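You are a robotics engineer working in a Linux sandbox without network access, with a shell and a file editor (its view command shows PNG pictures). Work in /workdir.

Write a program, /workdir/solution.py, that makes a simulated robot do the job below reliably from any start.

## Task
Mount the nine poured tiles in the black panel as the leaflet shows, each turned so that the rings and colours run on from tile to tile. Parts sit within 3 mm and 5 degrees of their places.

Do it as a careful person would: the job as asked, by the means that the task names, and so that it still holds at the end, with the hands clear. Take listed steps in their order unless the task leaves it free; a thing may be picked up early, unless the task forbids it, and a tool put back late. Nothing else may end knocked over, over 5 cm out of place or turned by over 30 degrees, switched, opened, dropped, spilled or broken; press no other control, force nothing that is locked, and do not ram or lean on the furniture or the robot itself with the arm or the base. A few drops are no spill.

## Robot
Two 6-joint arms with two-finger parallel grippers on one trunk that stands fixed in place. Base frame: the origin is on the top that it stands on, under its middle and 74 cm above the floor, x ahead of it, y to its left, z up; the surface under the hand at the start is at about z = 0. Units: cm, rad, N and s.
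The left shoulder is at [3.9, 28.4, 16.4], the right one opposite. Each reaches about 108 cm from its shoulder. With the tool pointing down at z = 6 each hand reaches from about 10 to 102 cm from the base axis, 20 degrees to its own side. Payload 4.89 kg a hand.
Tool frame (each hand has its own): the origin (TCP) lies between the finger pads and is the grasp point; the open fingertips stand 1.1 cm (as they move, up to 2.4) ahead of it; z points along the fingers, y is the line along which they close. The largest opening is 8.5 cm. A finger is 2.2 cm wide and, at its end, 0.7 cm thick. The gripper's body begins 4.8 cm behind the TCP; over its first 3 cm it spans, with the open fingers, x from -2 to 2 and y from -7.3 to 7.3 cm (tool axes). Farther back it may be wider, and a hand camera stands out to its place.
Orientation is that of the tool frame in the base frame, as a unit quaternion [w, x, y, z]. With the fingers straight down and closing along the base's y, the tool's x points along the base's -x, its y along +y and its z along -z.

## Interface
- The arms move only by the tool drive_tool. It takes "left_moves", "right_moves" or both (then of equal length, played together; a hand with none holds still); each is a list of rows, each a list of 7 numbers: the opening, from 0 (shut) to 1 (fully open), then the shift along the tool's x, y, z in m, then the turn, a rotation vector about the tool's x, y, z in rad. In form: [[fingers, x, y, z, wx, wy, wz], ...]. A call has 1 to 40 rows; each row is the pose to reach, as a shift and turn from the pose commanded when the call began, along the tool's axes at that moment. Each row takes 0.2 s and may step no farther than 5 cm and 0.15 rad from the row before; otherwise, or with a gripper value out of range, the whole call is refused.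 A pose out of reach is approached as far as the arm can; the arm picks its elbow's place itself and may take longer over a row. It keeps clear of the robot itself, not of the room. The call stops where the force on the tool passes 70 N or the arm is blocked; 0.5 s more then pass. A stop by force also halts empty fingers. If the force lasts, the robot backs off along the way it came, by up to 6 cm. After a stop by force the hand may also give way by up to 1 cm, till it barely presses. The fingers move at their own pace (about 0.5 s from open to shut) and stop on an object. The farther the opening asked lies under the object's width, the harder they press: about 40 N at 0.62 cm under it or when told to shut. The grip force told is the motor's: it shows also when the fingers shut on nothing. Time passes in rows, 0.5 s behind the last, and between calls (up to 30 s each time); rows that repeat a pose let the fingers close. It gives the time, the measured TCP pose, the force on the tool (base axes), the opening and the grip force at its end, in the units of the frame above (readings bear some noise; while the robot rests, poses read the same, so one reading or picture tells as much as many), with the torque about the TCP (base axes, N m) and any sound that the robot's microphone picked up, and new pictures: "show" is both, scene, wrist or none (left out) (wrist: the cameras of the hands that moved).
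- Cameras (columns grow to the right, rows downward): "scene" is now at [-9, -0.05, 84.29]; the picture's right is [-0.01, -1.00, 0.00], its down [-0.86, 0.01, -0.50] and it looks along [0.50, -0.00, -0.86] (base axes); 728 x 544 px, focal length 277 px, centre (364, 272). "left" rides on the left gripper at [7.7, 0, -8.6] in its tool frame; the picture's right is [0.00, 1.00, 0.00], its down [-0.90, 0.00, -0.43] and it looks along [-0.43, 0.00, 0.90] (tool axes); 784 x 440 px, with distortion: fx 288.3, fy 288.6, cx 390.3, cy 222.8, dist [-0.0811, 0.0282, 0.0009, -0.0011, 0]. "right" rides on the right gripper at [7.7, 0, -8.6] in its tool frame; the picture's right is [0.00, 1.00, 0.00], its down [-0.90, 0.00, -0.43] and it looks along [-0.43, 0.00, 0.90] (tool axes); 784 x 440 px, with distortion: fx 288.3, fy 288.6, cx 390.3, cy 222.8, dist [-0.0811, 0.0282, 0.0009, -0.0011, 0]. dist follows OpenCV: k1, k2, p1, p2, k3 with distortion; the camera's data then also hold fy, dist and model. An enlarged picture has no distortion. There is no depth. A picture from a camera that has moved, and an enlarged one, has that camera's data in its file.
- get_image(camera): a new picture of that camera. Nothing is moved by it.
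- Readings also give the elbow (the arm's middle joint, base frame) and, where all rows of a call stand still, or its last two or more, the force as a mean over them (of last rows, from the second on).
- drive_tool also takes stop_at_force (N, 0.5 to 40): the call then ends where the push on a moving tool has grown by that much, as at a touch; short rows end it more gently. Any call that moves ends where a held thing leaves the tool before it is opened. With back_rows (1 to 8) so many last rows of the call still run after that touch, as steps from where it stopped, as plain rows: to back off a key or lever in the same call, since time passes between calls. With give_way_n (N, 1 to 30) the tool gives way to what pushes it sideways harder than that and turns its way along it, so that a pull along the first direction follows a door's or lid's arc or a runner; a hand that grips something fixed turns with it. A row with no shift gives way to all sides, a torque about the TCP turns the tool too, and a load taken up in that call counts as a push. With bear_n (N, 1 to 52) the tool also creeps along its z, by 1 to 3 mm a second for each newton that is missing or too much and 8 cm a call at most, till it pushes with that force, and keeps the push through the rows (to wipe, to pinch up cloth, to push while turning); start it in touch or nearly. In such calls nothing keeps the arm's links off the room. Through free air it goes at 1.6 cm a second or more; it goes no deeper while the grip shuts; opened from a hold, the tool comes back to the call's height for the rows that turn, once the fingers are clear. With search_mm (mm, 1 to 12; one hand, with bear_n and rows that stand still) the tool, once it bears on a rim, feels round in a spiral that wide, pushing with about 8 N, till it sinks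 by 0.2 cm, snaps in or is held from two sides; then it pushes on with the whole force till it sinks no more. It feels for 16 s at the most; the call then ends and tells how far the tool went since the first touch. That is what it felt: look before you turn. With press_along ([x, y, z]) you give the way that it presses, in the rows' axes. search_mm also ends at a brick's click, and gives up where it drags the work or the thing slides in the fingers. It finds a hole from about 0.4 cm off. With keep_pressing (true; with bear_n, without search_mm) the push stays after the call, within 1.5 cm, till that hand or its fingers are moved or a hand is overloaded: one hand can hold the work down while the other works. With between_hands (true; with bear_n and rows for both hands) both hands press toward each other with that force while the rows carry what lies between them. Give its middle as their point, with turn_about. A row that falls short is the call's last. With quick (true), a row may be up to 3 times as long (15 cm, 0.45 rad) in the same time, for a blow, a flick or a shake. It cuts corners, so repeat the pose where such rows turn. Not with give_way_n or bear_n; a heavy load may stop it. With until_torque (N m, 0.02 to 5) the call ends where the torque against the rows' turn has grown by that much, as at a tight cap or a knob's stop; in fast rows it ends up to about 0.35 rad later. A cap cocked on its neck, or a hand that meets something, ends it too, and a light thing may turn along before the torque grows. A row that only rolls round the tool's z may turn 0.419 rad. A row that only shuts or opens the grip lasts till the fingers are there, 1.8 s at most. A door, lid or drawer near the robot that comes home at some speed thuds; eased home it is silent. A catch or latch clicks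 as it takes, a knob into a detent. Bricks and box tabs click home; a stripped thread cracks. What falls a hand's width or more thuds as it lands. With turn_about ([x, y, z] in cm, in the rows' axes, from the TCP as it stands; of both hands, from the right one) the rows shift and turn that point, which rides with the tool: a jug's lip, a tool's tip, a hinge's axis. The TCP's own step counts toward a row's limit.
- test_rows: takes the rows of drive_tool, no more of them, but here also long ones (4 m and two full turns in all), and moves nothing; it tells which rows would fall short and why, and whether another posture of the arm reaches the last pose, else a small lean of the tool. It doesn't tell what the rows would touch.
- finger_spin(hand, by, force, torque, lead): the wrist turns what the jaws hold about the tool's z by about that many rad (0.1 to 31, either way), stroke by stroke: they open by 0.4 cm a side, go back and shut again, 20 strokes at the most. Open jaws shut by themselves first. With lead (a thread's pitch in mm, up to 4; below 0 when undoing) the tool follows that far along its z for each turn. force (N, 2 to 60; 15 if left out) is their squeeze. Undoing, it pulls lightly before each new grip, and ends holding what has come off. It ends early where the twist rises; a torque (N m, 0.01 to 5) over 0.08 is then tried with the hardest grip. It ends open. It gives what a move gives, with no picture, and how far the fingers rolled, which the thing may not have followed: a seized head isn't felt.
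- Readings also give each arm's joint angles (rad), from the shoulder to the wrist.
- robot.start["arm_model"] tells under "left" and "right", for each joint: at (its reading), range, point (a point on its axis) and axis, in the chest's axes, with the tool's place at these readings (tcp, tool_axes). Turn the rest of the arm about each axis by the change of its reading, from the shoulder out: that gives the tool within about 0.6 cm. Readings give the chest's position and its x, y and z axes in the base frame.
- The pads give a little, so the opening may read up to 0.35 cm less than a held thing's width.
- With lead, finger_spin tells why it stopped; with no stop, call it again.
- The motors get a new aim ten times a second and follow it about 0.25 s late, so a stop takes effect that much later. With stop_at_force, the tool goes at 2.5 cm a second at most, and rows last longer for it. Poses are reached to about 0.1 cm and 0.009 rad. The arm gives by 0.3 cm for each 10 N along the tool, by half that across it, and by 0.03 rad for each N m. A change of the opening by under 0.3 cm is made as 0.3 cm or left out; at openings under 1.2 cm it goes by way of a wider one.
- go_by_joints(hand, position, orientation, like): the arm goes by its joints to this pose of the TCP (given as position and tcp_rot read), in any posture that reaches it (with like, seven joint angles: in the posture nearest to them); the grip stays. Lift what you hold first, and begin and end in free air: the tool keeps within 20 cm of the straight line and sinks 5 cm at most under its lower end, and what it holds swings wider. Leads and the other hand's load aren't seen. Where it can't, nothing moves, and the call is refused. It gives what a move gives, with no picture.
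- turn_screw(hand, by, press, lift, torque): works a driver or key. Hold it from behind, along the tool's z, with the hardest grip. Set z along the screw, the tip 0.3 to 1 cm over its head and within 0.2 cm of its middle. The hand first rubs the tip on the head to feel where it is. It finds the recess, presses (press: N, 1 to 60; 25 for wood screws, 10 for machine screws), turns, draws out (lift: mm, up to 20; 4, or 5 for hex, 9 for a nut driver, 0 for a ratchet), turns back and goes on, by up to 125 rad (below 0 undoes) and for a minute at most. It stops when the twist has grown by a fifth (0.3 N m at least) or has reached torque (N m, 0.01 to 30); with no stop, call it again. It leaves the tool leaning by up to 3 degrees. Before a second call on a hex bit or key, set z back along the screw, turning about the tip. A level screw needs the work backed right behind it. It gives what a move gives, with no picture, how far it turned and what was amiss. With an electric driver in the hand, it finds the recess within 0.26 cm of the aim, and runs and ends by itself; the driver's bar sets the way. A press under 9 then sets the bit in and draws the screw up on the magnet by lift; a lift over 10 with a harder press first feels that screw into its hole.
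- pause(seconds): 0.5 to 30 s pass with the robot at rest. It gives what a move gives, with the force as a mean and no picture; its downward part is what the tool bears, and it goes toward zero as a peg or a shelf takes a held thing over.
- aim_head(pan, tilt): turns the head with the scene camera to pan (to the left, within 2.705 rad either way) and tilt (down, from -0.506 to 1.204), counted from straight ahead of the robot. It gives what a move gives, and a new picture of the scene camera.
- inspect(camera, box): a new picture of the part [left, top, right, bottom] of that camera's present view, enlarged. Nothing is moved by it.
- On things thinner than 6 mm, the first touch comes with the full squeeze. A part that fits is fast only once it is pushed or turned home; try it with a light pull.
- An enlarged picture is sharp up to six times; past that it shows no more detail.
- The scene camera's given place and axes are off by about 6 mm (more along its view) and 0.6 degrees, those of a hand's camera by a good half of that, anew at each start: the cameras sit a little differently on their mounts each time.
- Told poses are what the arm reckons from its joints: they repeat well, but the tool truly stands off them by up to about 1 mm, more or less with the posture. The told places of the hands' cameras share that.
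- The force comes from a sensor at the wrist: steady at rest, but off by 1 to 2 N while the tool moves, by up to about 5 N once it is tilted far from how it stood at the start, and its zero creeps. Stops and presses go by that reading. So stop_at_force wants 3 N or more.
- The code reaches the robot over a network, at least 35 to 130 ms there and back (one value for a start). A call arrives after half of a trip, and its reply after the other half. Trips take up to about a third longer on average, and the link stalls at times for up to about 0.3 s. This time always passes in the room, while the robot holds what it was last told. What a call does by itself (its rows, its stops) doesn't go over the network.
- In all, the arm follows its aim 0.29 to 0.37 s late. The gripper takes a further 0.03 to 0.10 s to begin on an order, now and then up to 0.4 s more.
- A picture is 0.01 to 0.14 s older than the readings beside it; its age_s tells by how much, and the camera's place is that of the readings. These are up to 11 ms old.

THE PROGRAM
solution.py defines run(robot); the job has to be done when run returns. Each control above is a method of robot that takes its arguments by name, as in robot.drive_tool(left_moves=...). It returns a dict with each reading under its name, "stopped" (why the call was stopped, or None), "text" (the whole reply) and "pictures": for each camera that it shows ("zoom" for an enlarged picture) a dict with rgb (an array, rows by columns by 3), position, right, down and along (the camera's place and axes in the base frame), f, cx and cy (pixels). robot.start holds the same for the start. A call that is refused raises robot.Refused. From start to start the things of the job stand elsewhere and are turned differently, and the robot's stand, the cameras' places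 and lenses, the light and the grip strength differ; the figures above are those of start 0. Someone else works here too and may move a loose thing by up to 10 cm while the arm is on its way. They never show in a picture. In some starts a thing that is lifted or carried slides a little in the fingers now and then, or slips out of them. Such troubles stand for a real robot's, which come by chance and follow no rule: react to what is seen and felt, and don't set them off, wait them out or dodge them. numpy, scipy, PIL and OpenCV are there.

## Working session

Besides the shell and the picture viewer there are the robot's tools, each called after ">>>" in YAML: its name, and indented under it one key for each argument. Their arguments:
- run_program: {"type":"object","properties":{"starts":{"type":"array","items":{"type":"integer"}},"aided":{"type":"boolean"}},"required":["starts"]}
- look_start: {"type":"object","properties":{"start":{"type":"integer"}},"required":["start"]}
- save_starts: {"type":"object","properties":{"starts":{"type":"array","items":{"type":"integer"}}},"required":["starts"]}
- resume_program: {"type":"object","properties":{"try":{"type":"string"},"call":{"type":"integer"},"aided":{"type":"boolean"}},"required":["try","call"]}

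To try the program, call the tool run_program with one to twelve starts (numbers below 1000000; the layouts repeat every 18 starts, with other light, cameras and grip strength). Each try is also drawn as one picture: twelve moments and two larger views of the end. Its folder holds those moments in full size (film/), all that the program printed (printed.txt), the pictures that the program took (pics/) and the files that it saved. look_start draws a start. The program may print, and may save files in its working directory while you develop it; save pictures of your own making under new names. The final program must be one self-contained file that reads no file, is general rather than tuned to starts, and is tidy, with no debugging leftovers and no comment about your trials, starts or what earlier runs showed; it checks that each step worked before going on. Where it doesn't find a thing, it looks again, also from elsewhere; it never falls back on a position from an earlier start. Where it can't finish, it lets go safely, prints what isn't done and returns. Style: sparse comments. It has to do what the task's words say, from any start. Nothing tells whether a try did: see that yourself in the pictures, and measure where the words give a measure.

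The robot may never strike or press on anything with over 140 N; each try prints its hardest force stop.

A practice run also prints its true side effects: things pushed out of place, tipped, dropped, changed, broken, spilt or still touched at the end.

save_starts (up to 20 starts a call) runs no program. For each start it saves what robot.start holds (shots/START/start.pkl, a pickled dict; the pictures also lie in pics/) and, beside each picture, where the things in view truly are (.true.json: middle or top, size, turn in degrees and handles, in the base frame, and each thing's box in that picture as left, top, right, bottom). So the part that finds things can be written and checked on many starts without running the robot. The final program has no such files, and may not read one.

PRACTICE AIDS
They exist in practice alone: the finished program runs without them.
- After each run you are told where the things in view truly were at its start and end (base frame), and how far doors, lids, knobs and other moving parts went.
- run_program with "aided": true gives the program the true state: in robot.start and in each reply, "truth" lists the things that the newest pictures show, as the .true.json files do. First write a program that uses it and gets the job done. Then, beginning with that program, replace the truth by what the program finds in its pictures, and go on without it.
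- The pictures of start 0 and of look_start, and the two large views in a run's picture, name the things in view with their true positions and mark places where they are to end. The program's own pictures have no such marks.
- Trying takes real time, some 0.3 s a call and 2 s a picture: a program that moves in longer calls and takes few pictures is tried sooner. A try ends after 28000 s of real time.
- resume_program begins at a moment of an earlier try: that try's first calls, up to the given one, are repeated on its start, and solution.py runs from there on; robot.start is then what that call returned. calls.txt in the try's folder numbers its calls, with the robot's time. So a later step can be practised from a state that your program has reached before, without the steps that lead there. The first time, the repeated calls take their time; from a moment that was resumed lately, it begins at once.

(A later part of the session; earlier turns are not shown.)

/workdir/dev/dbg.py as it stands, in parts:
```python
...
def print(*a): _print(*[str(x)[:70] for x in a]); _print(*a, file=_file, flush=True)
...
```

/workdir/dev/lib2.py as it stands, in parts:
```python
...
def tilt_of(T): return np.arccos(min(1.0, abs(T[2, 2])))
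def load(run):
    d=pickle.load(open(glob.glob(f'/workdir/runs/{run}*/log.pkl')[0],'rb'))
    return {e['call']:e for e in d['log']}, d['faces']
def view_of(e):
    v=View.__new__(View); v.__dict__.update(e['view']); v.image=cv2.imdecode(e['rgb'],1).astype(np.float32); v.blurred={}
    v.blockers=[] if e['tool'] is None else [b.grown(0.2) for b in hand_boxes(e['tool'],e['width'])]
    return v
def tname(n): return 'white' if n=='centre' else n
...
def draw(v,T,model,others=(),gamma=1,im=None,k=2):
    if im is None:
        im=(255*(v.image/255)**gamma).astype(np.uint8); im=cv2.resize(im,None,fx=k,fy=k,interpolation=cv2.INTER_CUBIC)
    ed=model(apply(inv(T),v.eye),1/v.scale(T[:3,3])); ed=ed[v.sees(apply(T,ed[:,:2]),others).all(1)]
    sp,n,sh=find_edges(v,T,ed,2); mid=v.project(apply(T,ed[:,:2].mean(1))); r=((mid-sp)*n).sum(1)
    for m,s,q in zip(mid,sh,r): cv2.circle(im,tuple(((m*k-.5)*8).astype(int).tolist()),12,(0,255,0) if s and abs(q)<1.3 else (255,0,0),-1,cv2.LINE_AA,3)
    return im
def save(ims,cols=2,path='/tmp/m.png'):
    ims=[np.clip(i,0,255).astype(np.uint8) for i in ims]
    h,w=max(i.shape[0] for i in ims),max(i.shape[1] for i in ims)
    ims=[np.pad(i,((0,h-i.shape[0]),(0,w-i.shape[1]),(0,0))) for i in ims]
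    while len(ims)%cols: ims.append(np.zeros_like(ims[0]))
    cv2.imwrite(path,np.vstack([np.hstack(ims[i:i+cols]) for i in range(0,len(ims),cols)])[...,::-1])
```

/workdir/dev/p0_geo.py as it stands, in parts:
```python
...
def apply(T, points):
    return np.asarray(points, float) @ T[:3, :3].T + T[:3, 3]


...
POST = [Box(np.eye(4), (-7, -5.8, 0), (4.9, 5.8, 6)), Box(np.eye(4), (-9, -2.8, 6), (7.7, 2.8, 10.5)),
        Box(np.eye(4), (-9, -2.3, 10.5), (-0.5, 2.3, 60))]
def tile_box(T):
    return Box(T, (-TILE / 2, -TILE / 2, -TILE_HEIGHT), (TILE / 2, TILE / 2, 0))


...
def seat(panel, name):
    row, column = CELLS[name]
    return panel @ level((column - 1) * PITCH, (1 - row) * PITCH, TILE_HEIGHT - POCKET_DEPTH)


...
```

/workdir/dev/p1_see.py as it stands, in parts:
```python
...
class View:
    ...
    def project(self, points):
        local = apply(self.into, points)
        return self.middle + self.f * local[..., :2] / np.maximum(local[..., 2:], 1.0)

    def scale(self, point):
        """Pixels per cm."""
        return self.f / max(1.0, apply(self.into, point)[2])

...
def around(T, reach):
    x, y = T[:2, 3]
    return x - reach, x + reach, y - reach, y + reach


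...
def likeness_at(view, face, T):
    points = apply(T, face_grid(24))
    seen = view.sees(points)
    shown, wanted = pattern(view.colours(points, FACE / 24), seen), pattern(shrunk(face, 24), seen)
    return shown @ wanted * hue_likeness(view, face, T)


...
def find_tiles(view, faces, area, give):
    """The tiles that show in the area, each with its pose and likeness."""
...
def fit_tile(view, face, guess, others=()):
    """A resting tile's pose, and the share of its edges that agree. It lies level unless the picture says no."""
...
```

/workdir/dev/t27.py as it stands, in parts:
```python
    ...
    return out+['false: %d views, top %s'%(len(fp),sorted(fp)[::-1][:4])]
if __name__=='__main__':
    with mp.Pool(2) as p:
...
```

>>> run_program:
  starts: [204,11,15,1,3,16]
  aided: true

```text
start 204: the program ran to its end; ended at 830 s after 485 calls; force stops 0; side effects: none; picture: runs/027_start204/film.png
truly, at the start (base frame, cm): mounting panel middle [30.2, -3.4, 1.5], turned -88.0 degrees; blue poured tile middle [23.2, 24.1, 1.4], turned 96.0 degrees; purple poured tile middle [42.6, -30.6, 1.4], turned 85.0 degrees; pink poured tile middle [33.3, 30.9, 1.4], turned -175.0 degrees; teal poured tile middle [45.7, -5.2, 1.4], turned -122.0 degrees; white poured tile middle [9.2, -12.7, 0.8], turned -55.0 degrees; red poured tile middle [44.6, 18.4, 1.4], turned -127.0 degrees; green poured tile middle [27.0, -37.9, 1.4], turned -24.0 degrees; yellow poured tile middle [31.1, 13.7, 1.4], turned 95.0 degrees; orange poured tile middle [32.3, -20.3, 1.4], turned -86.0 degrees; leaflet middle [62.8, -1.0, 13.3], turned -90.0 degrees; tile work board middle [33.4, -3.2, 0.3], turned -88.0 degrees
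truly, at the end (base frame, cm): mounting panel middle [30.2, -3.4, 1.5], turned -88.0 degrees; blue poured tile middle [36.4, 3.2, 2.6], turned -88.0 degrees; purple poured tile middle [36.6, -3.1, 2.6], turned -88.0 degrees; pink poured tile middle [36.8, -9.5, 2.6], turned -88.0 degrees; teal poured tile middle [30.0, 3.1, 2.6], turned -88.0 degrees; white poured tile middle [30.2, -3.4, 2.6], turned -88.0 degrees; red poured tile middle [30.5, -9.8, 2.6], turned -88.0 degrees; green poured tile middle [23.6, 2.9, 2.6], turned -88.0 degrees; yellow poured tile middle [23.8, -3.6, 2.6], turned -88.0 degrees; orange poured tile middle [24.0, -10.0, 2.6], turned -88.0 degrees
truly, parts that move: teal mailer tuck flap turns from 90 (shut) to 0 (open) degrees: -0 at the start, -0 to -0 on the way, -0 at the end; teal mailer lid turns from 90 (shut) to 0 (open) degrees: -0 at the start, -0 to -0 on the way, -0 at the end; teal mailer left lid wing turns from 90 (shut) to 0 (open) degrees: 0 at the start, 0 to 0 on the way, 0 at the end; teal mailer right lid wing turns from 90 (shut) to 0 (open) degrees: 0 at the start, 0 to 0 on the way, 0 at the end; teal mailer back wall turns from 90 (shut) to 0 (open) degrees: -0 at the start, -0 to -0 on the way, -0 at the end; teal mailer right back ear turns from 90 (shut) to 0 (open) degrees: 0 at the start, 0 to 0 on the way, 0 at the end; teal mailer left inner wall turns from 90 (shut) to 0 (open) degrees: 0 at the start, 0 to 0 on the way, 0 at the end; teal mailer left wall top turns from 90 (shut) to 0 (open) degrees: 0 at the start, 0 to 0 on the way, 0 at the end
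SHOVE FAILED the fingers met something at the red tile
the red tile is not where it was
the blue tile is not where it was
All nine tiles are mounted.

start 11: the program ran to its end; ended at 715 s after 503 calls; force stops 0; side effects: none; picture: runs/027_start11/film.png
truly, at the start (base frame, cm): mounting panel middle [27.1, 4.0, 1.5], turned -90.0 degrees; blue poured tile middle [6.4, 12.5, 0.8], turned 70.0 degrees; purple poured tile middle [32.7, -27.1, 1.4], turned 99.0 degrees; pink poured tile middle [33.0, 28.8, 1.4], turned -32.0 degrees; teal poured tile middle [42.7, -15.3, 1.4], turned -60.0 degrees; white poured tile middle [9.4, -4.9, 0.8], turned -9.0 degrees; red poured tile middle [37.6, 21.0, 1.4], turned -87.0 degrees; green poured tile middle [15.0, -22.1, 1.4], turned 74.0 degrees; yellow poured tile middle [28.6, 21.0, 1.4], turned 93.0 degrees; orange poured tile middle [42.7, -6.5, 1.4], turned -132.0 degrees; leaflet middle [57.8, 4.0, 13.3], turned -90.0 degrees
truly, at the end (base frame, cm): mounting panel middle [27.1, 4.0, 1.5], turned -90.0 degrees; blue poured tile middle [33.5, 10.3, 2.6], turned -90.0 degrees; purple poured tile middle [33.5, 4.0, 2.6], turned -90.0 degrees; pink poured tile middle [33.4, -2.4, 2.6], turned -90.0 degrees; teal poured tile middle [27.1, 10.5, 2.6], turned -90.0 degrees; white poured tile middle [27.1, 3.9, 2.6], turned -90.0 degrees; red poured tile middle [27.0, -2.3, 2.6], turned -90.0 degrees; green poured tile middle [20.7, 10.4, 2.6], turned -90.0 degrees; yellow poured tile middle [20.7, 4.1, 2.6], turned -90.0 degrees; orange poured tile middle [20.7, -2.4, 2.6], turned -90.0 degrees; teal mailer front wall middle [-5.3, -82.0, 0.2], turned to 0.0 degrees (shut 90.0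, open 0.0); teal mailer left front ear middle [-5.2, -71.0, 0.2], turned to -0.0 degrees (shut 90.0, open 0.0)
truly, parts that move: teal mailer tuck flap turns from 90 (shut) to 0 (open) degrees: -0 at the start, -0 to -0 on the way, -0 at the end; teal mailer lid turns from 90 (shut) to 0 (open) degrees: -0 at the start, -0 to -0 on the way, -0 at the end; teal mailer left lid wing turns from 90 (shut) to 0 (open) degrees: 0 at the start, 0 to 0 on the way, 0 at the end; teal mailer right lid wing turns from 90 (shut) to 0 (open) degrees: 0 at the start, 0 to 0 on the way, 0 at the end; teal mailer front wall turns from 90 (shut) to 0 (open) degrees: 0 at the start, 0 to 0 on the way, 0 at the end; teal mailer left front ear turns from 90 (shut) to 0 (open) degrees: -0 at the start, -0 to -0 on the way, -0 at the end; teal mailer left inner wall turns from 90 (shut) to 0 (open) degrees: 0 at the start, 0 to 0 on the way, 0 at the end; teal mailer left wall top turns from 90 (shut) to 0 (open) degrees: 0 at the start, 0 to 0 on the way, 0 at the end
the centre tile is not where it was
the centre tile is not where it was
the red tile is not where it was
the blue tile is not where it was
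All nine tiles are mounted.

start 15: the program ran to its end; ended at 873 s after 512 calls; force stops 0; side effects: none; picture: runs/027_start15/film.png
truly, at the start (base frame, cm): mounting panel middle [32.2, 15.5, 1.5], turned 91.0 degrees; purple poured tile middle [33.6, -12.4, 1.4], turned -132.0 degrees; pink poured tile middle [42.9, 43.0, 1.4], turned 144.0 degrees; teal poured tile middle [43.8, -1.9, 1.4], turned 70.0 degrees; white poured tile middle [13.4, 16.6, 1.1], turned 56.0 degrees; red poured tile middle [41.7, 33.1, 1.4], turned -128.0 degrees; green poured tile middle [21.2, -10.1, 1.4], turned -92.0 degrees; yellow poured tile middle [31.3, 32.5, 1.4], turned -164.0 degrees; orange poured tile middle [26.7, -0.7, 1.4], turned -141.0 degrees; leaflet middle [62.8, 14.0, 13.3], turned -90.0 degrees
truly, at the end (base frame, cm): mounting panel middle [32.2, 15.5, 1.5], turned 92.0 degrees; blue poured tile middle [38.4, 22.1, 2.6], turned -88.0 degrees; purple poured tile middle [38.5, 15.7, 2.6], turned -89.0 degrees; pink poured tile middle [38.7, 9.3, 2.6], turned -88.0 degrees; teal poured tile middle [32.1, 21.9, 2.6], turned -88.0 degrees; white poured tile middle [32.2, 15.5, 2.6], turned -89.0 degrees; red poured tile middle [32.3, 9.2, 2.6], turned -88.0 degrees; green poured tile middle [25.6, 21.7, 2.6], turned -88.0 degrees; yellow poured tile middle [25.8, 15.4, 2.6], turned -88.0 degrees; orange poured tile middle [26.0, 8.9, 2.6], turned -89.0 degrees
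truly, parts that move: teal mailer lid turns from 90 (shut) to 0 (open) degrees: -0 at the start, -0 to -0 on the way, -0 at the end; teal mailer right lid wing turns from 90 (shut) to 0 (open) degrees: 0 at the start, 0 to 0 on the way, 0 at the end; teal mailer back wall turns from 90 (shut) to 0 (open) degrees: -0 at the start, -0 to -0 on the way, -0 at the end; teal mailer right back ear turns from 90 (shut) to 0 (open) degrees: 0 at the start, 0 to 0 on the way, 0 at the end; teal mailer tuck flap turns from 90 (shut) to 0 (open) degrees: -0 at the start, -0 to -0 on the way, -0 at the end; teal mailer left lid wing turns from 90 (shut) to 0 (open) degrees: 0 at the start, 0 to 0 on the way, 0 at the end
the yellow tile is not where it was
the red tile is not where it was
the fingers did not close on a tile's sides
the left arm did not arrive: stopped in row 5 (left hand): the held th
the left arm did not arrive: stopped in row 20 (left hand): the held t
no hand can get at the pink tile
the left arm did not arrive: stopped in row 5 (left hand): the held th
SHOVE FAILED the right arm did not arrive: stopped in row 6 (right hand): the held 
All nine tiles are mounted.

start 1: the program ran to its end; ended at 831 s after 579 calls; force stops 0; side effects: none; picture: runs/027_start1/film.png
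truly, at the start (base frame, cm): mounting panel middle [27.1, -6.0, 1.5], turned -90.0 degrees; blue poured tile middle [11.5, 1.5, 1.1], turned -28.0 degrees; purple poured tile middle [32.8, -39.3, 1.4], turned -15.0 degrees; pink poured tile middle [26.5, 23.9, 1.4], turned -10.0 degrees; teal poured tile middle [41.5, -27.0, 1.4], turned 40.0 degrees; white poured tile middle [1.9, -16.3, 0.8], turned -11.0 degrees; red poured tile middle [42.2, 11.4, 1.4], turned 155.0 degrees; green poured tile middle [19.4, -24.4, 1.4], turned -65.0 degrees; yellow poured tile middle [28.6, 11.0, 1.4], turned 93.0 degrees; orange poured tile middle [27.8, -24.4, 1.4], turned 8.0 degrees; leaflet middle [57.8, -6.0, 13.3], turned -90.0 degrees; tile work board middle [30.4, -6.0, 0.3], turned -90.0 degrees
truly, at the end (base frame, cm): mounting panel middle [27.1, -6.0, 1.5], turned -90.0 degrees; blue poured tile middle [33.5, 0.4, 2.6], turned -90.0 degrees; purple poured tile middle [33.6, -6.0, 2.6], turned -89.0 degrees; pink poured tile middle [33.5, -12.4, 2.6], turned -90.0 degrees; teal poured tile middle [27.1, 0.4, 2.6], turned -90.0 degrees; white poured tile middle [27.1, -6.0, 2.6], turned -90.0 degrees; red poured tile middle [27.2, -12.5, 2.6], turned -90.0 degrees; green poured tile middle [20.7, 0.5, 2.6], turned -90.0 degrees; yellow poured tile middle [20.8, -6.0, 2.6], turned -90.0 degrees; orange poured tile middle [20.8, -12.4, 2.6], turned -90.0 degrees; teal mailer left front ear middle [-5.2, -81.0, 0.2], turned to -0.0 degrees (shut 90.0, open 0.0)
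truly, parts that move: teal mailer tuck flap turns from 90 (shut) to 0 (open) degrees: -0 at the start, -0 to -0 on the way, -0 at the end; teal mailer left lid wing turns from 90 (shut) to 0 (open) degrees: 0 at the start, 0 to 0 on the way, 0 at the end; teal mailer lid turns from 90 (shut) to 0 (open) degrees: -0 at the start, -0 to -0 on the way, -0 at the end; teal mailer left front ear turns from 90 (shut) to 0 (open) degrees: -0 at the start, -0 to -0 on the way, -0 at the end; teal mailer left back ear turns from 90 (shut) to 0 (open) degrees: 0 at the start, 0 to 0 on the way, 0 at the end; teal mailer back wall turns from 90 (shut) to 0 (open) degrees: -0 at the start, -0 to -0 on the way, -0 at the end; teal mailer left inner wall turns from 90 (shut) to 0 (open) degrees: 0 at the start, 0 to 0 on the way, 0 at the end
the fingers did not close on a tile's sides
the centre tile is not where it was
the yellow tile is not where it was
the purple tile is not where it was
the red tile is not where it was
the teal tile is not where it was
the pink tile is not where it was
SHOVE FAILED the blue tile is not where it was
All nine tiles are mounted.

start 3: the program ran to its end; ended at 612 s after 416 calls; force stops 0; side effects: none; picture: runs/027_start3/film.png
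truly, at the start (base frame, cm): mounting panel middle [32.1, -1.0, 1.5], turned -90.0 degrees; blue poured tile middle [16.3, 12.9, 1.1], turned -93.0 degrees; purple poured tile middle [49.0, -8.6, 1.4], turned -8.0 degrees; pink poured tile middle [35.5, 31.3, 1.4], turned -161.0 degrees; teal poured tile middle [47.3, 2.5, 1.4], turned -165.0 degrees; white poured tile middle [24.3, -22.5, 1.4], turned -84.0 degrees; red poured tile middle [42.0, 20.3, 1.4], turned 14.0 degrees; green poured tile middle [27.9, -31.8, 1.4], turned -11.0 degrees; yellow poured tile middle [31.7, 20.5, 1.4], turned 168.0 degrees; orange poured tile middle [37.7, -23.1, 1.4], turned -115.0 degrees; leaflet middle [62.8, -1.0, 13.3], turned -90.0 degrees; tile work board middle [35.3, -1.0, 0.3], turned -90.0 degrees
truly, at the end (base frame, cm): mounting panel middle [32.1, -1.0, 1.5], turned -90.0 degrees; blue poured tile middle [38.5, 5.4, 2.6], turned -90.0 degrees; purple poured tile middle [38.5, -1.0, 2.6], turned -90.0 degrees; pink poured tile middle [38.5, -7.4, 2.6], turned -90.0 degrees; teal poured tile middle [32.1, 5.3, 2.6], turned -90.0 degrees; white poured tile middle [32.1, -1.0, 2.6], turned -89.0 degrees; red poured tile middle [32.1, -7.4, 2.6], turned -91.0 degrees; green poured tile middle [25.7, 5.5, 2.6], turned -90.0 degrees; yellow poured tile middle [25.7, -1.1, 2.6], turned -90.0 degrees; orange poured tile middle [25.6, -7.4, 2.6], turned -90.0 degrees
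truly, parts that move: teal mailer tuck flap turns from 90 (shut) to 0 (open) degrees: -0 at the start, -0 to -0 on the way, -0 at the end; teal mailer left lid wing turns from 90 (shut) to 0 (open) degrees: 0 at the start, 0 to 0 on the way, 0 at the end; teal mailer lid turns from 90 (shut) to 0 (open) degrees: -0 at the start, -0 to -0 on the way, -0 at the end; teal mailer left inner wall turns from 90 (shut) to 0 (open) degrees: 0 at the start, 0 to 0 on the way, 0 at the end; teal mailer left wall top turns from 90 (shut) to 0 (open) degrees: 0 at the start, 0 to 0 on the way, 0 at the end
SHOVE FAILED the fingers did not close on a tile's sides
SHOVE FAILED the left arm did not arrive: stopped in row 5 (left hand): the held th
SHOVE FAILED the left arm did not arrive: stopped in row 6 (left hand): the held th
All nine tiles are mounted.

start 16: the program ran to its end; ended at 757 s after 488 calls; force stops 0; side effects: none; picture: runs/027_start16/film.png
truly, at the start (base frame, cm): mounting panel middle [32.0, 9.0, 1.5], turned -90.0 degrees; blue poured tile middle [23.8, 33.8, 1.4], turned 91.0 degrees; purple poured tile middle [28.4, -22.2, 1.4], turned 71.0 degrees; pink poured tile middle [40.7, 40.4, 1.4], turned -154.0 degrees; teal poured tile middle [35.7, -6.3, 1.4], turned 69.0 degrees; white poured tile middle [10.7, 2.9, 0.8], turned 63.0 degrees; red poured tile middle [47.0, 28.4, 1.4], turned 31.0 degrees; green poured tile middle [20.2, -21.0, 1.4], turned 47.0 degrees; yellow poured tile middle [39.2, 23.6, 1.4], turned 95.0 degrees; orange poured tile middle [48.1, 12.5, 1.4], turned 173.0 degrees; leaflet middle [62.8, 9.0, 13.3], turned -90.0 degrees; tile work board middle [35.3, 9.0, 0.3], turned -90.0 degrees
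truly, at the end (base frame, cm): mounting panel middle [32.1, 9.0, 1.5], turned -90.0 degrees; blue poured tile middle [38.5, 15.3, 2.6], turned -90.0 degrees; purple poured tile middle [38.5, 9.0, 2.6], turned -90.0 degrees; pink poured tile middle [38.4, 2.6, 2.6], turned -90.0 degrees; teal poured tile middle [32.1, 15.4, 2.6], turned -90.0 degrees; white poured tile middle [32.1, 9.0, 2.6], turned -90.0 degrees; red poured tile middle [32.1, 2.7, 2.6], turned -90.0 degrees; green poured tile middle [25.7, 15.3, 2.6], turned -90.0 degrees; yellow poured tile middle [25.6, 9.0, 2.6], turned -91.0 degrees; orange poured tile middle [25.6, 2.6, 2.6], turned -90.0 degrees
truly, parts that move: teal mailer lid turns from 90 (shut) to 0 (open) degrees: -0 at the start, -0 to -0 on the way, -0 at the end; teal mailer back wall turns from 90 (shut) to 0 (open) degrees: -0 at the start, -0 to -0 on the way, -0 at the end; teal mailer left inner wall turns from 90 (shut) to 0 (open) degrees: 0 at the start, 0 to 0 on the way, 0 at the end; teal mailer left wall top turns from 90 (shut) to 0 (open) degrees: 0 at the start, 0 to 0 on the way, 0 at the end; teal mailer left lid wing turns from 90 (shut) to 0 (open) degrees: 0 at the start, 0 to 0 on the way, 0 at the end; teal mailer left outer wall turns from 90 (shut) to 0 (open) degrees: -0 at the start, -0 to -0 on the way, -0 at the end; teal mailer left front ear turns from 90 (shut) to 0 (open) degrees: -0 at the start, -0 to -0 on the way, -0 at the end; teal mailer tuck flap turns from 90 (shut) to 0 (open) degrees: -0 at the start, -0 to -0 on the way, -0 at the end
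SHOVE FAILED the fingers did not close on a tile's sides
the yellow tile is in its place already
the pink tile is not where it was
All nine tiles are mounted.
```

```bash
cd /workdir/runs; for p in "204:met something" "15:did not close" "1:did not close" "3:did not close" "16:did not close" "16:already"; do echo "=== $p"; grep -v "no way" 027_start${p%%:*}/debug.txt | grep -B4 -A2 "${p##*:}" | cut -c1-175; done
```

```text
=== 204:met something
[  346 #173] plan red right open 6.4 room 2.17 cost 0.24 roll 0.11 held [0.   0.   1.24] lean [ 0. -0.  0.] way 5
[  352 #175] look red err(0.06 -0.07 -0.02 yaw -0.1 tilt 0.3/0) {'red': 0.98} agree 0.88
[  352 #176] plan red right open 6.4 room 2.20 cost 0.00 roll 0.11 held [0.   0.   1.24] lean [ 0.  0. -0.] way 1
[  361 #179]   guarded stopped in row 13 (right hand): the force on the tool changed by as much as was asked; the commanded pose now  z 3.82 F [0.4, -0.6, 1.2] w 6.43
SHOVE FAILED the fingers met something at the red tile
[  362 #181] plan red right open 6.4 room 2.20 cost 0.00 roll 0.11 held [0.   0.   1.24] lean [ 0.  0. -0.] way 1
[  364 #183] look red NOT FOUND {} agree 0.00
=== 15:did not close
[  476 #252] plan teal left open 6.4 room 1.86 cost 0.00 roll -1.27 held [-0.   -0.    1.24] lean [-0.    0.01  0.  ] way 1
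[  479 #254] look teal err(-0.03 -0.01 -0.09 yaw 0.2 tilt 0.5/0) {'teal': 0.97} agree 0.94
[  479 #255] plan teal left open 6.4 room 1.85 cost 0.00 roll -1.28 held [0.   0.   1.24] lean [-0.    0.01  0.  ] way 1
[  487 #258]   guarded None z 3.28 F [-0.7, -0.4, 0.7] w 6.41
the fingers did not close on a tile's sides
[  492 #262] plan teal left open 6.4 room 1.85 cost 0.00 roll -1.28 held [0.   0.   1.24] lean [-0.    0.01  0.  ] way 1
[  493 #264] look teal err(-0.10 -0.03 -0.01 yaw -0.5 tilt 0.3/0) {'teal': 0.85} agree 0.84
=== 1:did not close
[  105 #88] plan centre left open 6.4 room 0.68 cost 0.29 roll -0.47 held [0.17 0.   1.26] lean [ 0.   0.2 -0. ] way 2
[  109 #90] look centre err(0.01 -0.03 -0.08 yaw 0.4 tilt 0.3/0) {'centre': 0.97} agree 0.88
[  109 #91] plan centre left open 6.4 room 0.84 cost 0.28 roll -0.48 held [0.17 0.   1.26] lean [-0.    0.21  0.  ] way 1
[  118 #94]   guarded None z 2.6 F [-0.5, 0.0, -0.2] w 6.4
the fingers did not close on a tile's sides
[  123 #98] plan centre left open 6.4 room -0.06 cost 1.84 roll -0.48 held [0.   0.   1.24] lean [-0.    0.01  0.  ] way 1
[  124 #100] look centre NOT FOUND {} agree 0.00
=== 3:did not close
[  128 #68] plan yellow left open 6.4 room 2.93 cost 0.09 roll -1.49 held [0.   0.   1.24] lean [-0.  0.  0.] way 3
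[  132 #70] look yellow err(0.06 -0.04 -0.04 yaw 0.2 tilt 0.2/0) {'yellow': 0.95, 'red': 0.97} agree 0.88
[  132 #71] plan yellow left open 6.4 room 2.90 cost 0.00 roll -1.49 held [0.   0.   1.24] lean [ 0.  0. -0.] way 1
[  141 #74]   guarded None z 3.23 F [0.3, 0.0, 0.3] w 6.39
SHOVE FAILED the fingers did not close on a tile's sides
[  145 #78] plan yellow left open 6.4 room 2.90 cost 0.00 roll -1.49 held [0.   0.   1.24] lean [ 0.  0. -0.] way 1
[  147 #80] look yellow err(0.08 -0.00 -0.08 yaw -0.2 tilt 0.2/0) {'yellow': 0.94, 'red': 0.98} agree 0.90
=== 16:did not close
[   56 #25] plan centre left open 6.4 room 0.40 cost 0.06 roll 0.61 held [0.   0.   1.24] lean [ 0.03  0.02 -0.  ] way 4
[   61 #27] look centre err(-0.02 -0.00 -0.05 yaw 0.2 tilt 0.1/0) {'centre': 0.87} agree 0.89
[   61 #28] plan centre left open 5.7 room 0.08 cost 2.63 roll 0.62 held [1.3  0.   1.24] lean [ 0.  0. -0.] way 1
[   70 #31]   guarded None z 2.71 F [0.2, 0.1, 0.4] w 5.74
SHOVE FAILED the fingers did not close on a tile's sides
[   75 #35] plan centre left open 6.4 room -0.73 cost 5.74 roll -0.93 held [-0.   -0.    1.59] lean [ 0. -0.  0.] way 9
[   82 #38] look centre err(0.11 0.10 0.63 yaw -0.4 tilt 0.0/0) {'centre': 0.95} agree 0.82
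=== 16:already
[  190 #101]   panel err(-0.12 0.05 -0.02 yaw -0.0 tilt 0.1/0) agree 1.00
[  190 #101] CHECK yellow False off [ 0.4  -0.13  0.51] mis 0.52 like 0.86 agree 0.85 err(-0.16 -0.35 0.48 yaw 0.5 tilt 0.1/0)
[  190 #102] plan yellow left open 6.4 room 0.65 cost 0.16 roll 0.68 held [-0.    0.    1.24] lean [ 0. -0.  0.] way 3
[  194 #104] look yellow err(-0.03 -0.00 0.00 yaw 0.3 tilt 0.0/0) {'yellow': 0.79} agree 0.96
the yellow tile is in its place already
[  194 #105] plan purple left open 6.4 room 4.31 cost 0.00 roll 0.69 held [0.   0.   1.24] lean [-0.  0.  0.] way 4
[  198 #107] look purple err(-0.02 0.04 -0.05 yaw -0.5 tilt 0.3/0) {'purple': 0.92} agree 0.95
```

```bash
cd /workdir/dev; cat > t36.py <<'E'
from lib2 import *
for run,n,cs in (('027_start204','red',(175,183)),('027_start15','teal',(254,264)),('027_start1/','white',(90,100)),('027_start3','yellow',(70,80)),('027_start16','white',(27,38))):
    d=pickle.load(open(f'/workdir/runs/{run.strip("/")}/log.pkl','rb')); L={e['call']:e for e in d['log']}
    print(run,[(c,L[c]['truth'][n]['centre'],L[c]['truth'][n]['yaw'],L[c]['tool'][:3,3].round(1).tolist()) for c in L if cs[0]<=c<=cs[1]+2])
E
python3 t36.py; sed -n '256,262p' ../runs/027_start15/calls.txt | cut -c1-330
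```

```text
027_start204 [(175, [44.6, 18.4, 1.4], -127.0, [44.7, 18.2, 8.0]), (183, [41.4, 24.4, 1.4], -128.0, [44.6, 18.4, 8.0]), (185, [41.4, 24.4, 1.4], -128.0, [44.6, 18.4, 17.0])]
027_start15 [(254, [39.0, 0.7, 1.4], 70.0, [39.0, 0.7, 7.9]), (264, [34.5, -1.7, 1.4], 77.0, [39.0, 0.7, 8.0])]
027_start1/ [(90, [6.7, -8.7, 0.8], -12.0, [6.5, -8.9, 8.0]), (100, [-2.5, -12.2, 0.8], -31.0, [6.7, -8.7, 8.0]), (102, [-2.5, -12.2, 0.8], -31.0, [6.7, -8.7, 17.0])]
027_start3 [(70, [31.7, 20.5, 1.4], 168.0, [31.8, 20.5, 8.0]), (80, [27.0, 25.6, 1.4], 166.0, [31.8, 20.5, 8.1])]
027_start16 [(27, [10.7, 2.9, 0.8], 63.0, [12.1, 2.1, 7.9]), (38, [14.0, 9.8, 0.8], 63.0, [10.7, 2.9, 7.9])]
256 482.2 s drive_tool
257 483.7 s drive_tool
258 487.2 s drive_tool
259 488.7 s drive_tool
260 490.2 s drive_tool
261 491.9 s drive_tool
262 492.0 s test_rows
```

```bash
cd /workdir; python3 dev/summ.py 027 | grep -v "guarded stopped\|review\|not where\|NOT FOUND\|^ *All" | cut -c1-150 | head -70; grep -h SHOVED runs/027*/debug.txt | awk '{$1="";$2="";$3="";print}' | sed 's/.*SHOVED//; s/\[[^]]*\] ->//' | tr '\n' ';' | tr -s ' ' | cut -c1-1200
```

```text
== 027_start1
   [  105 #87] look centre err(-0.16 0.16 0.56 yaw 0.8 tilt 0.1/0) {'centre': 0.86} agree 1.00
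   the fingers did not close on a tile's sides
   [  123 #98] plan centre left open 6.4 room -0.06 cost 1.84 roll -0.48 held [0.   0.   1.24] lean [-0.    0.01  0.  ] way 1
   [  164 #180]   held [ 0.37 -0.01  1.49] [-0.16 24.62 -0.23] score 0.88 err(0.05 -0.03 -0.04 yaw -0.1 tilt 1.4/1) w 5.0
   [  165 #183]   held [ 0.33 -0.02  1.51] [-0.16 25.43 -0.05] score 0.88 err(-0.05 0.05 -0.04 yaw 0.0 tilt 1.2/2) w 5.0
   shown 41 noway 120 {'surv': 0.88, 'miss': 0.044, 'held': 0.73, 'pan': 0.86, 'mis': 0.09, 'like': 0.89} [  831 #579] cpu 97
== 027_start11
   [   96 #48] look centre err(0.01 0.17 -0.33 yaw -0.2 tilt 0.2/7) {'centre': 0.85, 'green': 0.96, 'blue': 0.97} agree 0.78
   [  106 #53] look centre err(-0.00 0.09 -0.34 yaw -0.4 tilt 0.1/7) {'centre': 0.95, 'blue': 0.97} agree 1.00
   [  118 #57] look centre err(-0.32 0.11 -0.14 yaw -0.3 tilt 6.7/7) {'centre': 0.85} agree 1.00
   [  140 #67]   held [-0.09  0.09  1.14] [  0.78 -11.84  -0.09] score 0.79 err(-0.12 0.21 -0.04 yaw -0.2 tilt 0.6/1) w 5.01
   [  142 #70]   held [-0.05  0.12  1.13] [  0.84 -11.91  -0.13] score 0.79 err(-0.17 0.20 -0.05 yaw 0.2 tilt 0.4/0) w 5.01
   [  210 #114]   held [-0.26 -0.06  1.39] [ 0.11 -0.7  -0.26] score 0.90 err(-0.22 0.15 -0.10 yaw -0.4 tilt 0.8/0) w 5.01
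   [  259 #143] look purple err(-0.21 0.12 -0.01 yaw 0.2 tilt 0.1/0) {'purple': 0.97} agree 0.90
   shown 33 noway 80 {'surv': 0.9, 'miss': 0.047, 'held': 0.75, 'pan': 0.89, 'mis': 0.08, 'like': 0.86} [  715 #503] cpu 79
== 027_start15
   [   94 #47] plan centre right open 5.7 room 0.25 cost 1.43 roll -1.71 held [0.   0.   1.24] lean [ 0.    0.01 -0.  ] way 3
   [  100 #50] plan centre right open 5.7 room 0.29 cost 1.15 roll -1.70 held [0.   0.   1.24] lean [-0.  0.  0.] way 1
   the fingers did not close on a tile's sides
   [  515 #276] STOP/SOUND drive_tool stopped in row 5 (left hand): the held thing left the tool; the commanded pose is now the measured one []
   the left arm did not arrive: stopped in row 5 (left hand): the held thing left the tool; the commanded pose is now the measured one
   shown 36 noway 10 {'surv': 0.93, 'miss': 0.036, 'held': 0.85, 'pan': 0.99, 'mis': 0.07, 'like': 0.88} [  873 #512] cpu 91
== 027_start16
   [   61 #28] plan centre left open 5.7 room 0.08 cost 2.63 roll 0.62 held [1.3  0.   1.24] lean [ 0.  0. -0.] way 1
   SHOVE FAILED the fingers did not close on a tile's sides
   [   75 #35] plan centre left open 6.4 room -0.73 cost 5.74 roll -0.93 held [-0.   -0.    1.59] lean [ 0. -0.  0.] way 9
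   [   82 #38] look centre err(0.11 0.10 0.63 yaw -0.4 tilt 0.0/0) {'centre': 0.95} agree 0.82
   [  190 #101] CHECK yellow False off [ 0.4  -0.13  0.51] mis 0.52 like 0.86 agree 0.85 err(-0.16 -0.35 0.48 yaw 0.5 tilt 0.1/0)
   the yellow tile is in its place already
   [  344 #190] look teal err(-0.11 -0.01 -0.19 yaw 0.4 tilt 1.0/0) {'teal': 0.94} agree 0.96
   [  379 #210] look teal err(-0.05 -0.19 -0.16 yaw -0.5 tilt 17.9/18) {'teal': 0.95} agree 0.98
   shown 21 noway 60 {'surv': 0.88, 'miss': 0.032, 'held': 0.83, 'pan': 0.94, 'mis': 0.52, 'like': 0.86} [  757 #488] cpu 67
== 027_start204
   SHOVE FAILED the fingers met something at the red tile
   [  679 #405] look pink err(0.09 -0.14 -0.25 yaw 0.3 tilt 4.5/0) {'pink': 0.98} agree 0.92
   shown 18 noway 45 {'surv': 0.94, 'miss': 0.029, 'held': 0.85, 'pan': 0.88, 'mis': 0.08, 'like': 0.9} [  830 #485] cpu 71
== 027_start3
   SHOVE FAILED the fingers did not close on a tile's sides
   [  168 #95]   held [-0.01 -0.05  1.16] [-0.07  0.42 -0.07] score 0.71 err(-0.00 -0.08 0.01 yaw -0.4 tilt 1.3/1) w 4.99
   [  192 #109] STOP/SOUND drive_tool stopped in row 5 (left hand): the held thing left the tool; the commanded pose is now the measured one []
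   SHOVE FAILED the left arm did not arrive: stopped in row 5 (left hand): the held thing left the tool; the commanded pose is now the measured one
   [  433 #264] STOP/SOUND drive_tool stopped in row 6 (left hand): the held thing left the tool; the commanded pose is now the measured one []
   SHOVE FAILED the left arm did not arrive: stopped in row 6 (left hand): the held thing left the tool; the commanded pose is now the measured one
   [  569 #388] look blue err(0.08 -0.10 -0.25 yaw -1.0 tilt 2.6/0) {'blue': 0.94} agree 0.92
   shown 16 noway 40 {'surv': 0.91, 'miss': 0.04, 'held': 0.71, 'pan': 0.87, 'mis': 0.09, 'like': 0.84} [  612 #416] cpu 65
 centre [ 6.71 -8.64]; yellow [31.39 17.85]; purple [ 36.7 -31.62]; red [42.01 5.78]; teal [ 47.33 -31.12]; orange [ 26.73 -20.02]; green [ 24.19 -20.53]; pink [19. 30.55]; centre [11.71 0.58]; yellow [25.89 27.17]; purple [ 40.85 -22.26]; red [29.12 17.71]; teal [ 36.64 -11.4 ]; orange [ 38.23 -10.02]; green [ 16.08 -28.9 ]; pink [29.41 19.97]; blue [-0.52 10.03]; centre [18.09 12.88]; yellow [27.21 29.04]; purple [ 27.31 -12.91]; red [40.39 37.65]; teal [39.04 0.71]; orange [21.59 -3.62]; green [11.99 -6.7 ]; pink [47.24 35.15]; yellow [34.61 24.01]; purple [ 25.96 -17.28]; red [44.88 22.52]; teal [31.46 -4.22]; orange [46.07 20.54]; green [ 12.51 -26.36]; pink [31.84 37.15]; blue [16.39 31.42]; centre [ 5.15 -10.35]; yellow [38.07 15.92]; purple [ 38.02 -25.5 ]; teal [45.3 1.64]; orange [ 38.42 -16.58]; green [ 21.95 -39.91]; pink [28.66 26.57]; blue [16.73 31.07]; centre [ 22.34 -28.2 ]; red [41.44 27.47]; teal [46.19 -2.94]; orange [ 33.96 -27.96]; pink [30.5 37.58]; blue [7.15 9.17];
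```

```bash
cd /workdir/runs; grep -v "no way" 027_start15/debug.txt | grep -B7 -A9 "no hand" | cut -c1-165; echo; grep -v "no way" 027_start11/debug.txt | sed -n '8,26p' | cut -c1-165
```

```text
[  715 #405] plan pink left open 6.4 room 0.83 cost 0.73 roll -0.80 held [0.   0.   1.39] lean [ 0.  0. -0.] way 1
[  722 #408]   guarded None z 3.46 F [-0.9, 0.7, 0.5] w 6.41
[  730 #412] STOP/SOUND drive_tool stopped in row 20 (left hand): the held thing left the tool; the commanded pose is now the measured one []
the left arm did not arrive: stopped in row 20 (left hand): the held thing left the tool; the commanded pose is now the measured one
[  732 #414] look pink err(-0.00 -0.03 -0.24 yaw 0.1 tilt 14.9/10) {'pink': 0.97} agree 1.00
[  732 #415] plan pink left open 6.4 room 0.72 cost 0.76 roll 1.71 held [0.   0.   1.39] lean [-0.06 -0.25 -0.01] way 2
[  735 #417] look pink err(-0.01 0.85 -1.17 yaw -0.5 tilt 20.9/10) {'pink': 0.94} agree 0.75
no hand can get at the pink tile
[  735 #418] plan pink left open 6.4 room -0.09 cost 3.03 roll 1.68 held [0.   0.   1.59] lean [-0.07 -0.36 -0.01] way 1
[  742 #420] look pink err(-0.03 0.40 -0.56 yaw -0.7 tilt 14.3/10) {'pink': 0.95} agree 0.58
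[  742 #421] plan pink left open 6.4 room 0.41 cost 1.05 roll 1.69 held [-0.    0.    1.59] lean [-0.05 -0.24 -0.01] way 1
[  744 #423] look pink err(0.02 0.75 -1.09 yaw -0.7 tilt 20.5/10) {'pink': 0.94} agree 0.78
[  744 #424] plan pink left open 6.4 room 0.04 cost 2.76 roll 1.68 held [-0.1  0.   1.6] lean [-0.06 -0.55 -0.02] way 1
[  752 #427]   guarded None z 4.6 F [-0.2, -1.3, 0.4] w 6.44
[  756 #429] STOP/SOUND drive_tool stopped in row 5 (left hand): the held thing left the tool; the commanded pose is now the measured one []
the left arm did not arrive: stopped in row 5 (left hand): the held thing left the tool; the commanded pose is now the measured one
[  757 #431] look pink err(0.32 -0.02 -0.04 yaw 1.0 tilt 27.5/27) {'pink': 0.97} agree 0.98

[   77 #37]   guarded None z 6.03 F [0.4, 0.1, 0.1] w 5.01
[   82 #38]   guarded None z 4.28 F [0.1, -0.4, 0.5] w 5.01
[   85 #39]   guarded stopped in row 12 (left hand): the force on the tool changed by as much as was asked; the commanded pose now l z 3.33 F [-0.1, -0.3, 0.9] w 5.0
[   88 #41] SHOVED centre [10.51 -4.61] -> [11.71  0.58]
[   90 #44] plan centre left open 6.4 room 0.96 cost 0.11 roll 1.05 held [0.   0.   1.24] lean [-0.06  0.03  0.  ] way 3
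[   92 #46] look centre NOT FOUND {} agree 0.00
the centre tile is not where it was
[   96 #48] look centre err(0.01 0.17 -0.33 yaw -0.2 tilt 0.2/7) {'centre': 0.85, 'green': 0.96, 'blue': 0.97} agree 0.78
[   96 #49] plan centre left open 6.4 room 0.33 cost 0.27 roll 0.95 held [-0.    0.    1.24] lean [-0. -0. -0.] way 2
[  102 #51] look centre NOT FOUND {} agree 0.00
the centre tile is not where it was
[  106 #53] look centre err(-0.00 0.09 -0.34 yaw -0.4 tilt 0.1/7) {'centre': 0.95, 'blue': 0.97} agree 1.00
[  106 #54] plan centre left open 6.4 room 0.34 cost 0.55 roll -2.20 held [0.   0.   1.24] lean [ 0.  0. -0.] way 11
[  118 #57] look centre err(-0.32 0.11 -0.14 yaw -0.3 tilt 6.7/7) {'centre': 0.85} agree 1.00
[  118 #58] plan centre left open 6.4 room 0.81 cost 0.28 roll -2.19 held [-0.17  0.    1.26] lean [ 0.02 -0.08  0.  ] way 1
[  127 #61]   guarded None z 2.9 F [0.4, 0.4, 0.7] w 6.39
[  140 #67]   held [-0.09  0.09  1.14] [  0.78 -11.84  -0.09] score 0.79 err(-0.12 0.21 -0.04 yaw -0.2 tilt 0.6/1) w 5.01
[  140 #67]   panel err(-0.15 0.13 0.01 yaw 0.0 tilt 0.2/0) agree 1.00
[  142 #70]   held [-0.05  0.12  1.13] [  0.84 -11.91  -0.13] score 0.79 err(-0.17 0.20 -0.05 yaw 0.2 tilt 0.4/0) w 5.01
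```

```bash
cd /workdir/dev; cat > t37.py <<'E'
from lib2 import *
ims=[]
for a in sys.argv[1:]:
    run,c,n=a.split(':'); d=pickle.load(open(glob.glob(f'/workdir/runs/{run}/log.pkl')[0],'rb')); L={e['call']:e for e in d['log']}; F=d['faces']
    e=L[int(c)]; v=view_of(e); t=e['truth'][tname(n)]
    found=find_tiles(v,{n:F[n]},around(e['tool'],11 if e['tool'][2,3]<15 else 18),(0.5, 0.5, 0.7, 0.15, 0.15, 0.2)); G,l=found[n]
    oth=[tile_box(T) for m,T in e['loose'].items() if m!=n]+[tile_box(seat(e['panel'],m)) for m in e['seated']]
    T,ag=fit_tile(v,F[n],G,oth)
    mid=lambda T:apply(T,(0,0,-.75))-t['centre']
    print(a,'face',mid(G),round(np.degrees(tilt_of(G))),round(l,2),'edges',mid(T),round(np.degrees(tilt_of(T))),round(ag,2),'like',round(likeness_at(v,F[n],T),2),'true tilt',t['tilt'])
    v.image=np.clip(v.image,0,255); im=draw(v,T,tile_edges,oth,gamma=.7); p=(v.project(T[:3,3])*2).astype(int); r=int(v.scale(T[:3,3])*2*4.5)
    im=np.pad(im,((r,r),(r,r),(0,0))); ims.append(cv2.resize(im[p[1]:p[1]+2*r,p[0]:p[0]+2*r],(420,420)))
save(ims,3)
E
python3 t37.py 027_start15:414:pink 027_start15:417:pink 027_start15:423:pink
```

```text
027_start15:414:pink face [ 0.01  0.21 -0.36] 13 0.97 edges [ 0.01  0.16 -0.22] 15 1.0 like 0.97 true tilt 10
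027_start15:417:pink face [ 0.14  0.9  -0.86] 21 0.94 edges [ 0.02  1.1  -1.11] 21 0.72 like 0.8 true tilt 10
027_start15:423:pink face [ 0.18  0.79 -0.78] 20 0.94 edges [ 0.06  1.01 -1.04] 21 0.78 like 0.8 true tilt 10
```

View /tmp/m.png

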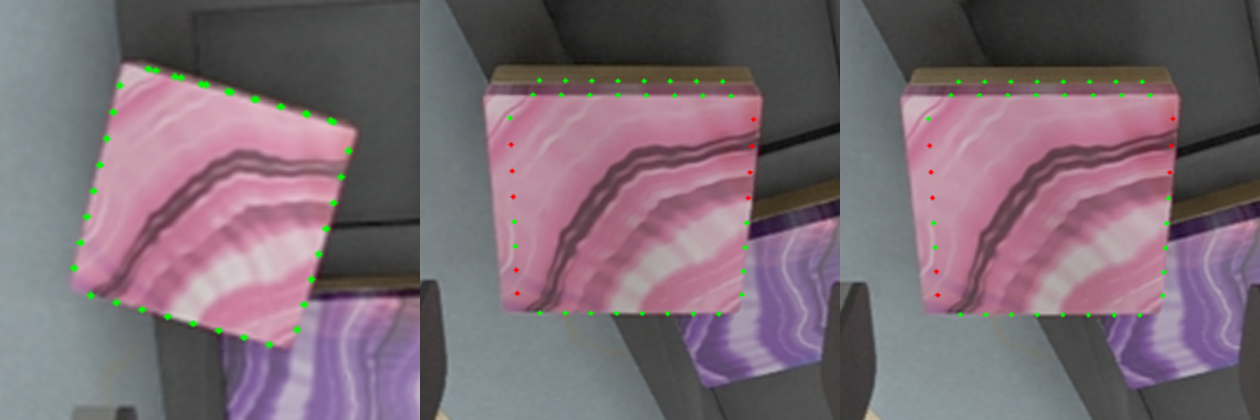

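```bash
cd /workdir/dev; cat > t38.py <<'E'
# cache face fits of all logged loose tiles, with truth
from lib2 import *
import multiprocessing as mp, os
def one(d):
    try: D=pickle.load(open(d,'rb'))
    except Exception: return []
    F=D['faces']; out=[]; k=0
    for e in D['log']:
        if e['tool'] is None or 4.7<e['width']<5.3 or e['call']<26 or 'leaflet' not in e: continue
        v=None; reach=11 if e['tool'][2,3]<15 else 18
        for n in F:
            t=e['truth'].get(tname(n))
            if not t or n in e['seated'] or t['tilt']>60 or np.abs(np.subtract(t['centre'][:2],e['tool'][:2,3])).max()>5: continue
            odd=t['tilt']>2 or t['centre'][2]>1.6 and abs(t['centre'][2]-2.6)>.1
            k+=1
            if not odd and k%6: continue
            v=v or view_of(e); v.blockers+=POST
            f=find_tiles(v,{n:F[n]},around(e['tool'],8),(0.5, 0.5, 0.7, 0.15, 0.15, 0.2))
            if n in f:
                oth=[T for m,T in e['loose'].items() if m!=n]+[seat(e['panel'],m) for m in e['seated']]
                out.append(dict(run=d.split('/')[-2],e={k:e[k] for k in('call','rgb','view','tool','width')},n=n,t=t,face=F[n],guess=f[n][0],like=f[n][1],oth=oth,odd=odd))
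    return out
if __name__=='__main__':
    with mp.Pool(2) as p: R=sum(p.map(one,sorted(glob.glob('/workdir/runs/02[0137]*/log.pkl')+glob.glob('/workdir/runs/01[45]*/log.pkl'))),[])
    pickle.dump(R,open('/tmp/fits.pkl','wb')); print(len(R),sum(r['odd'] for r in R))
E
time python3 t38.py
cat > t39.py <<'E'
from lib2 import *
import multiprocessing as mp
R=pickle.load(open('/tmp/fits.pkl','rb'))
def one(r):
    v=view_of(r['e']); v.blockers+=POST
    T,ag=fit_tile(v,r['face'],r['guess'],[tile_box(T) for T in r['oth']])
    d=apply(T,(0,0,-.75))-r['t']['centre']; return (*d,np.degrees(tilt_of(T))-r['t']['tilt'],ag)
if __name__=='__main__':
    with mp.Pool(2) as p: E=np.array(p.map(one,R))
    odd=np.array([r['odd'] for r in R]); bad=(np.abs(E[:,:3]).max(1)>.4)|(np.abs(E[:,3])>7)
    for m in (odd,~odd): print(m.sum(),'rms',np.sqrt((E[m,:4]**2).mean(0)),'>.25:',(np.abs(E[m,:3]).max(1)>.25).sum(),'bad',bad[m].sum())
    for i in np.flatnonzero(bad)[:int(sys.argv[1])]: print('%s:%d:%s'%(R[i]['run'],R[i]['e']['call'],R[i]['n']),E[i],R[i]['t']['tilt'],'z%.0f'%R[i]['e']['tool'][2,3])
E
time python3 t39.py 25
```

```text
multiprocessing.pool.RemoteTraceback: 
"""
Traceback (most recent call last):
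  File "/workdir/dev/t38.py", line 13, in one
    if not t or n in e['seated'] or t['tilt']>60 or np.abs(np.subtract(t['centre'][:2],e['tool'][:2,3])).max()>5: continue
                                    ~^^^^^^^^
KeyError: 'tilt'
"""

The above exception was the direct cause of the following exception:

Traceback (most recent call last):
  File "/workdir/dev/t38.py", line 24, in <module>
    with mp.Pool(2) as p: R=sum(p.map(one,sorted(glob.glob('/workdir/runs/02[0137]*/log.pkl')+glob.glob('/workdir/runs/01[45]*/log.pkl'))),[])
                                ~~~~~^^^^^^^^^^^^^^^^^^^^^^^^^^^^^^^^^^^^^^^^^^^^^^^^^^^^^^^^^^^^^^^^^^^^^^^^^^^^^^^^^^^^^^^^^^^^^^^^^^^^^
KeyError: 'tilt'

real	0m31.616s
user	0m58.708s
sys	0m2.514s
Traceback (most recent call last):
  File "/workdir/dev/t39.py", line 3, in <module>
    R=pickle.load(open('/tmp/fits.pkl','rb'))
                  ~~~~^^^^^^^^^^^^^^^^^^^^^^
FileNotFoundError: [Errno 2] No such file or directory: '/tmp/fits.pkl'

real	0m0.523s
user	0m0.667s
sys	0m0.048s
```

```bash
cd /workdir/dev; sed -i "s/if not t or n in e\['seated'\]/if not t or 'tilt' not in t or n in e['seated']/" t38.py; python3 t38.py 2>&1 | tail -3; time python3 t39.py 25
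```

```text
184 80
80 rms [0.09 0.08 0.17 3.84] >.25: 9 bad 4
104 rms [0.09 0.08 0.1  0.71] >.25: 3 bad 2
014_start5:50:centre [-0.03 -0.24 -0.51  0.25  0.98] 0 z17
020_start119:84:purple [-0.24 -0.23 -0.64  0.29  0.79] 0 z17
021_start200:45:centre [ 0.09 -0.19 -0.55  0.12  0.56] 0 z8
021_start200:78:yellow [ -0.09   0.18  -0.56 -28.77   0.71] 29 z17
021_start202:74:yellow [ 0.25  0.2  -0.39  7.05  0.88] 0 z8
021_start203:799:pink [-0.1  -0.08 -0.47 -8.86  0.77] 9 z17
real	0m34.182s
user	1m6.812s
sys	0m0.538s
```

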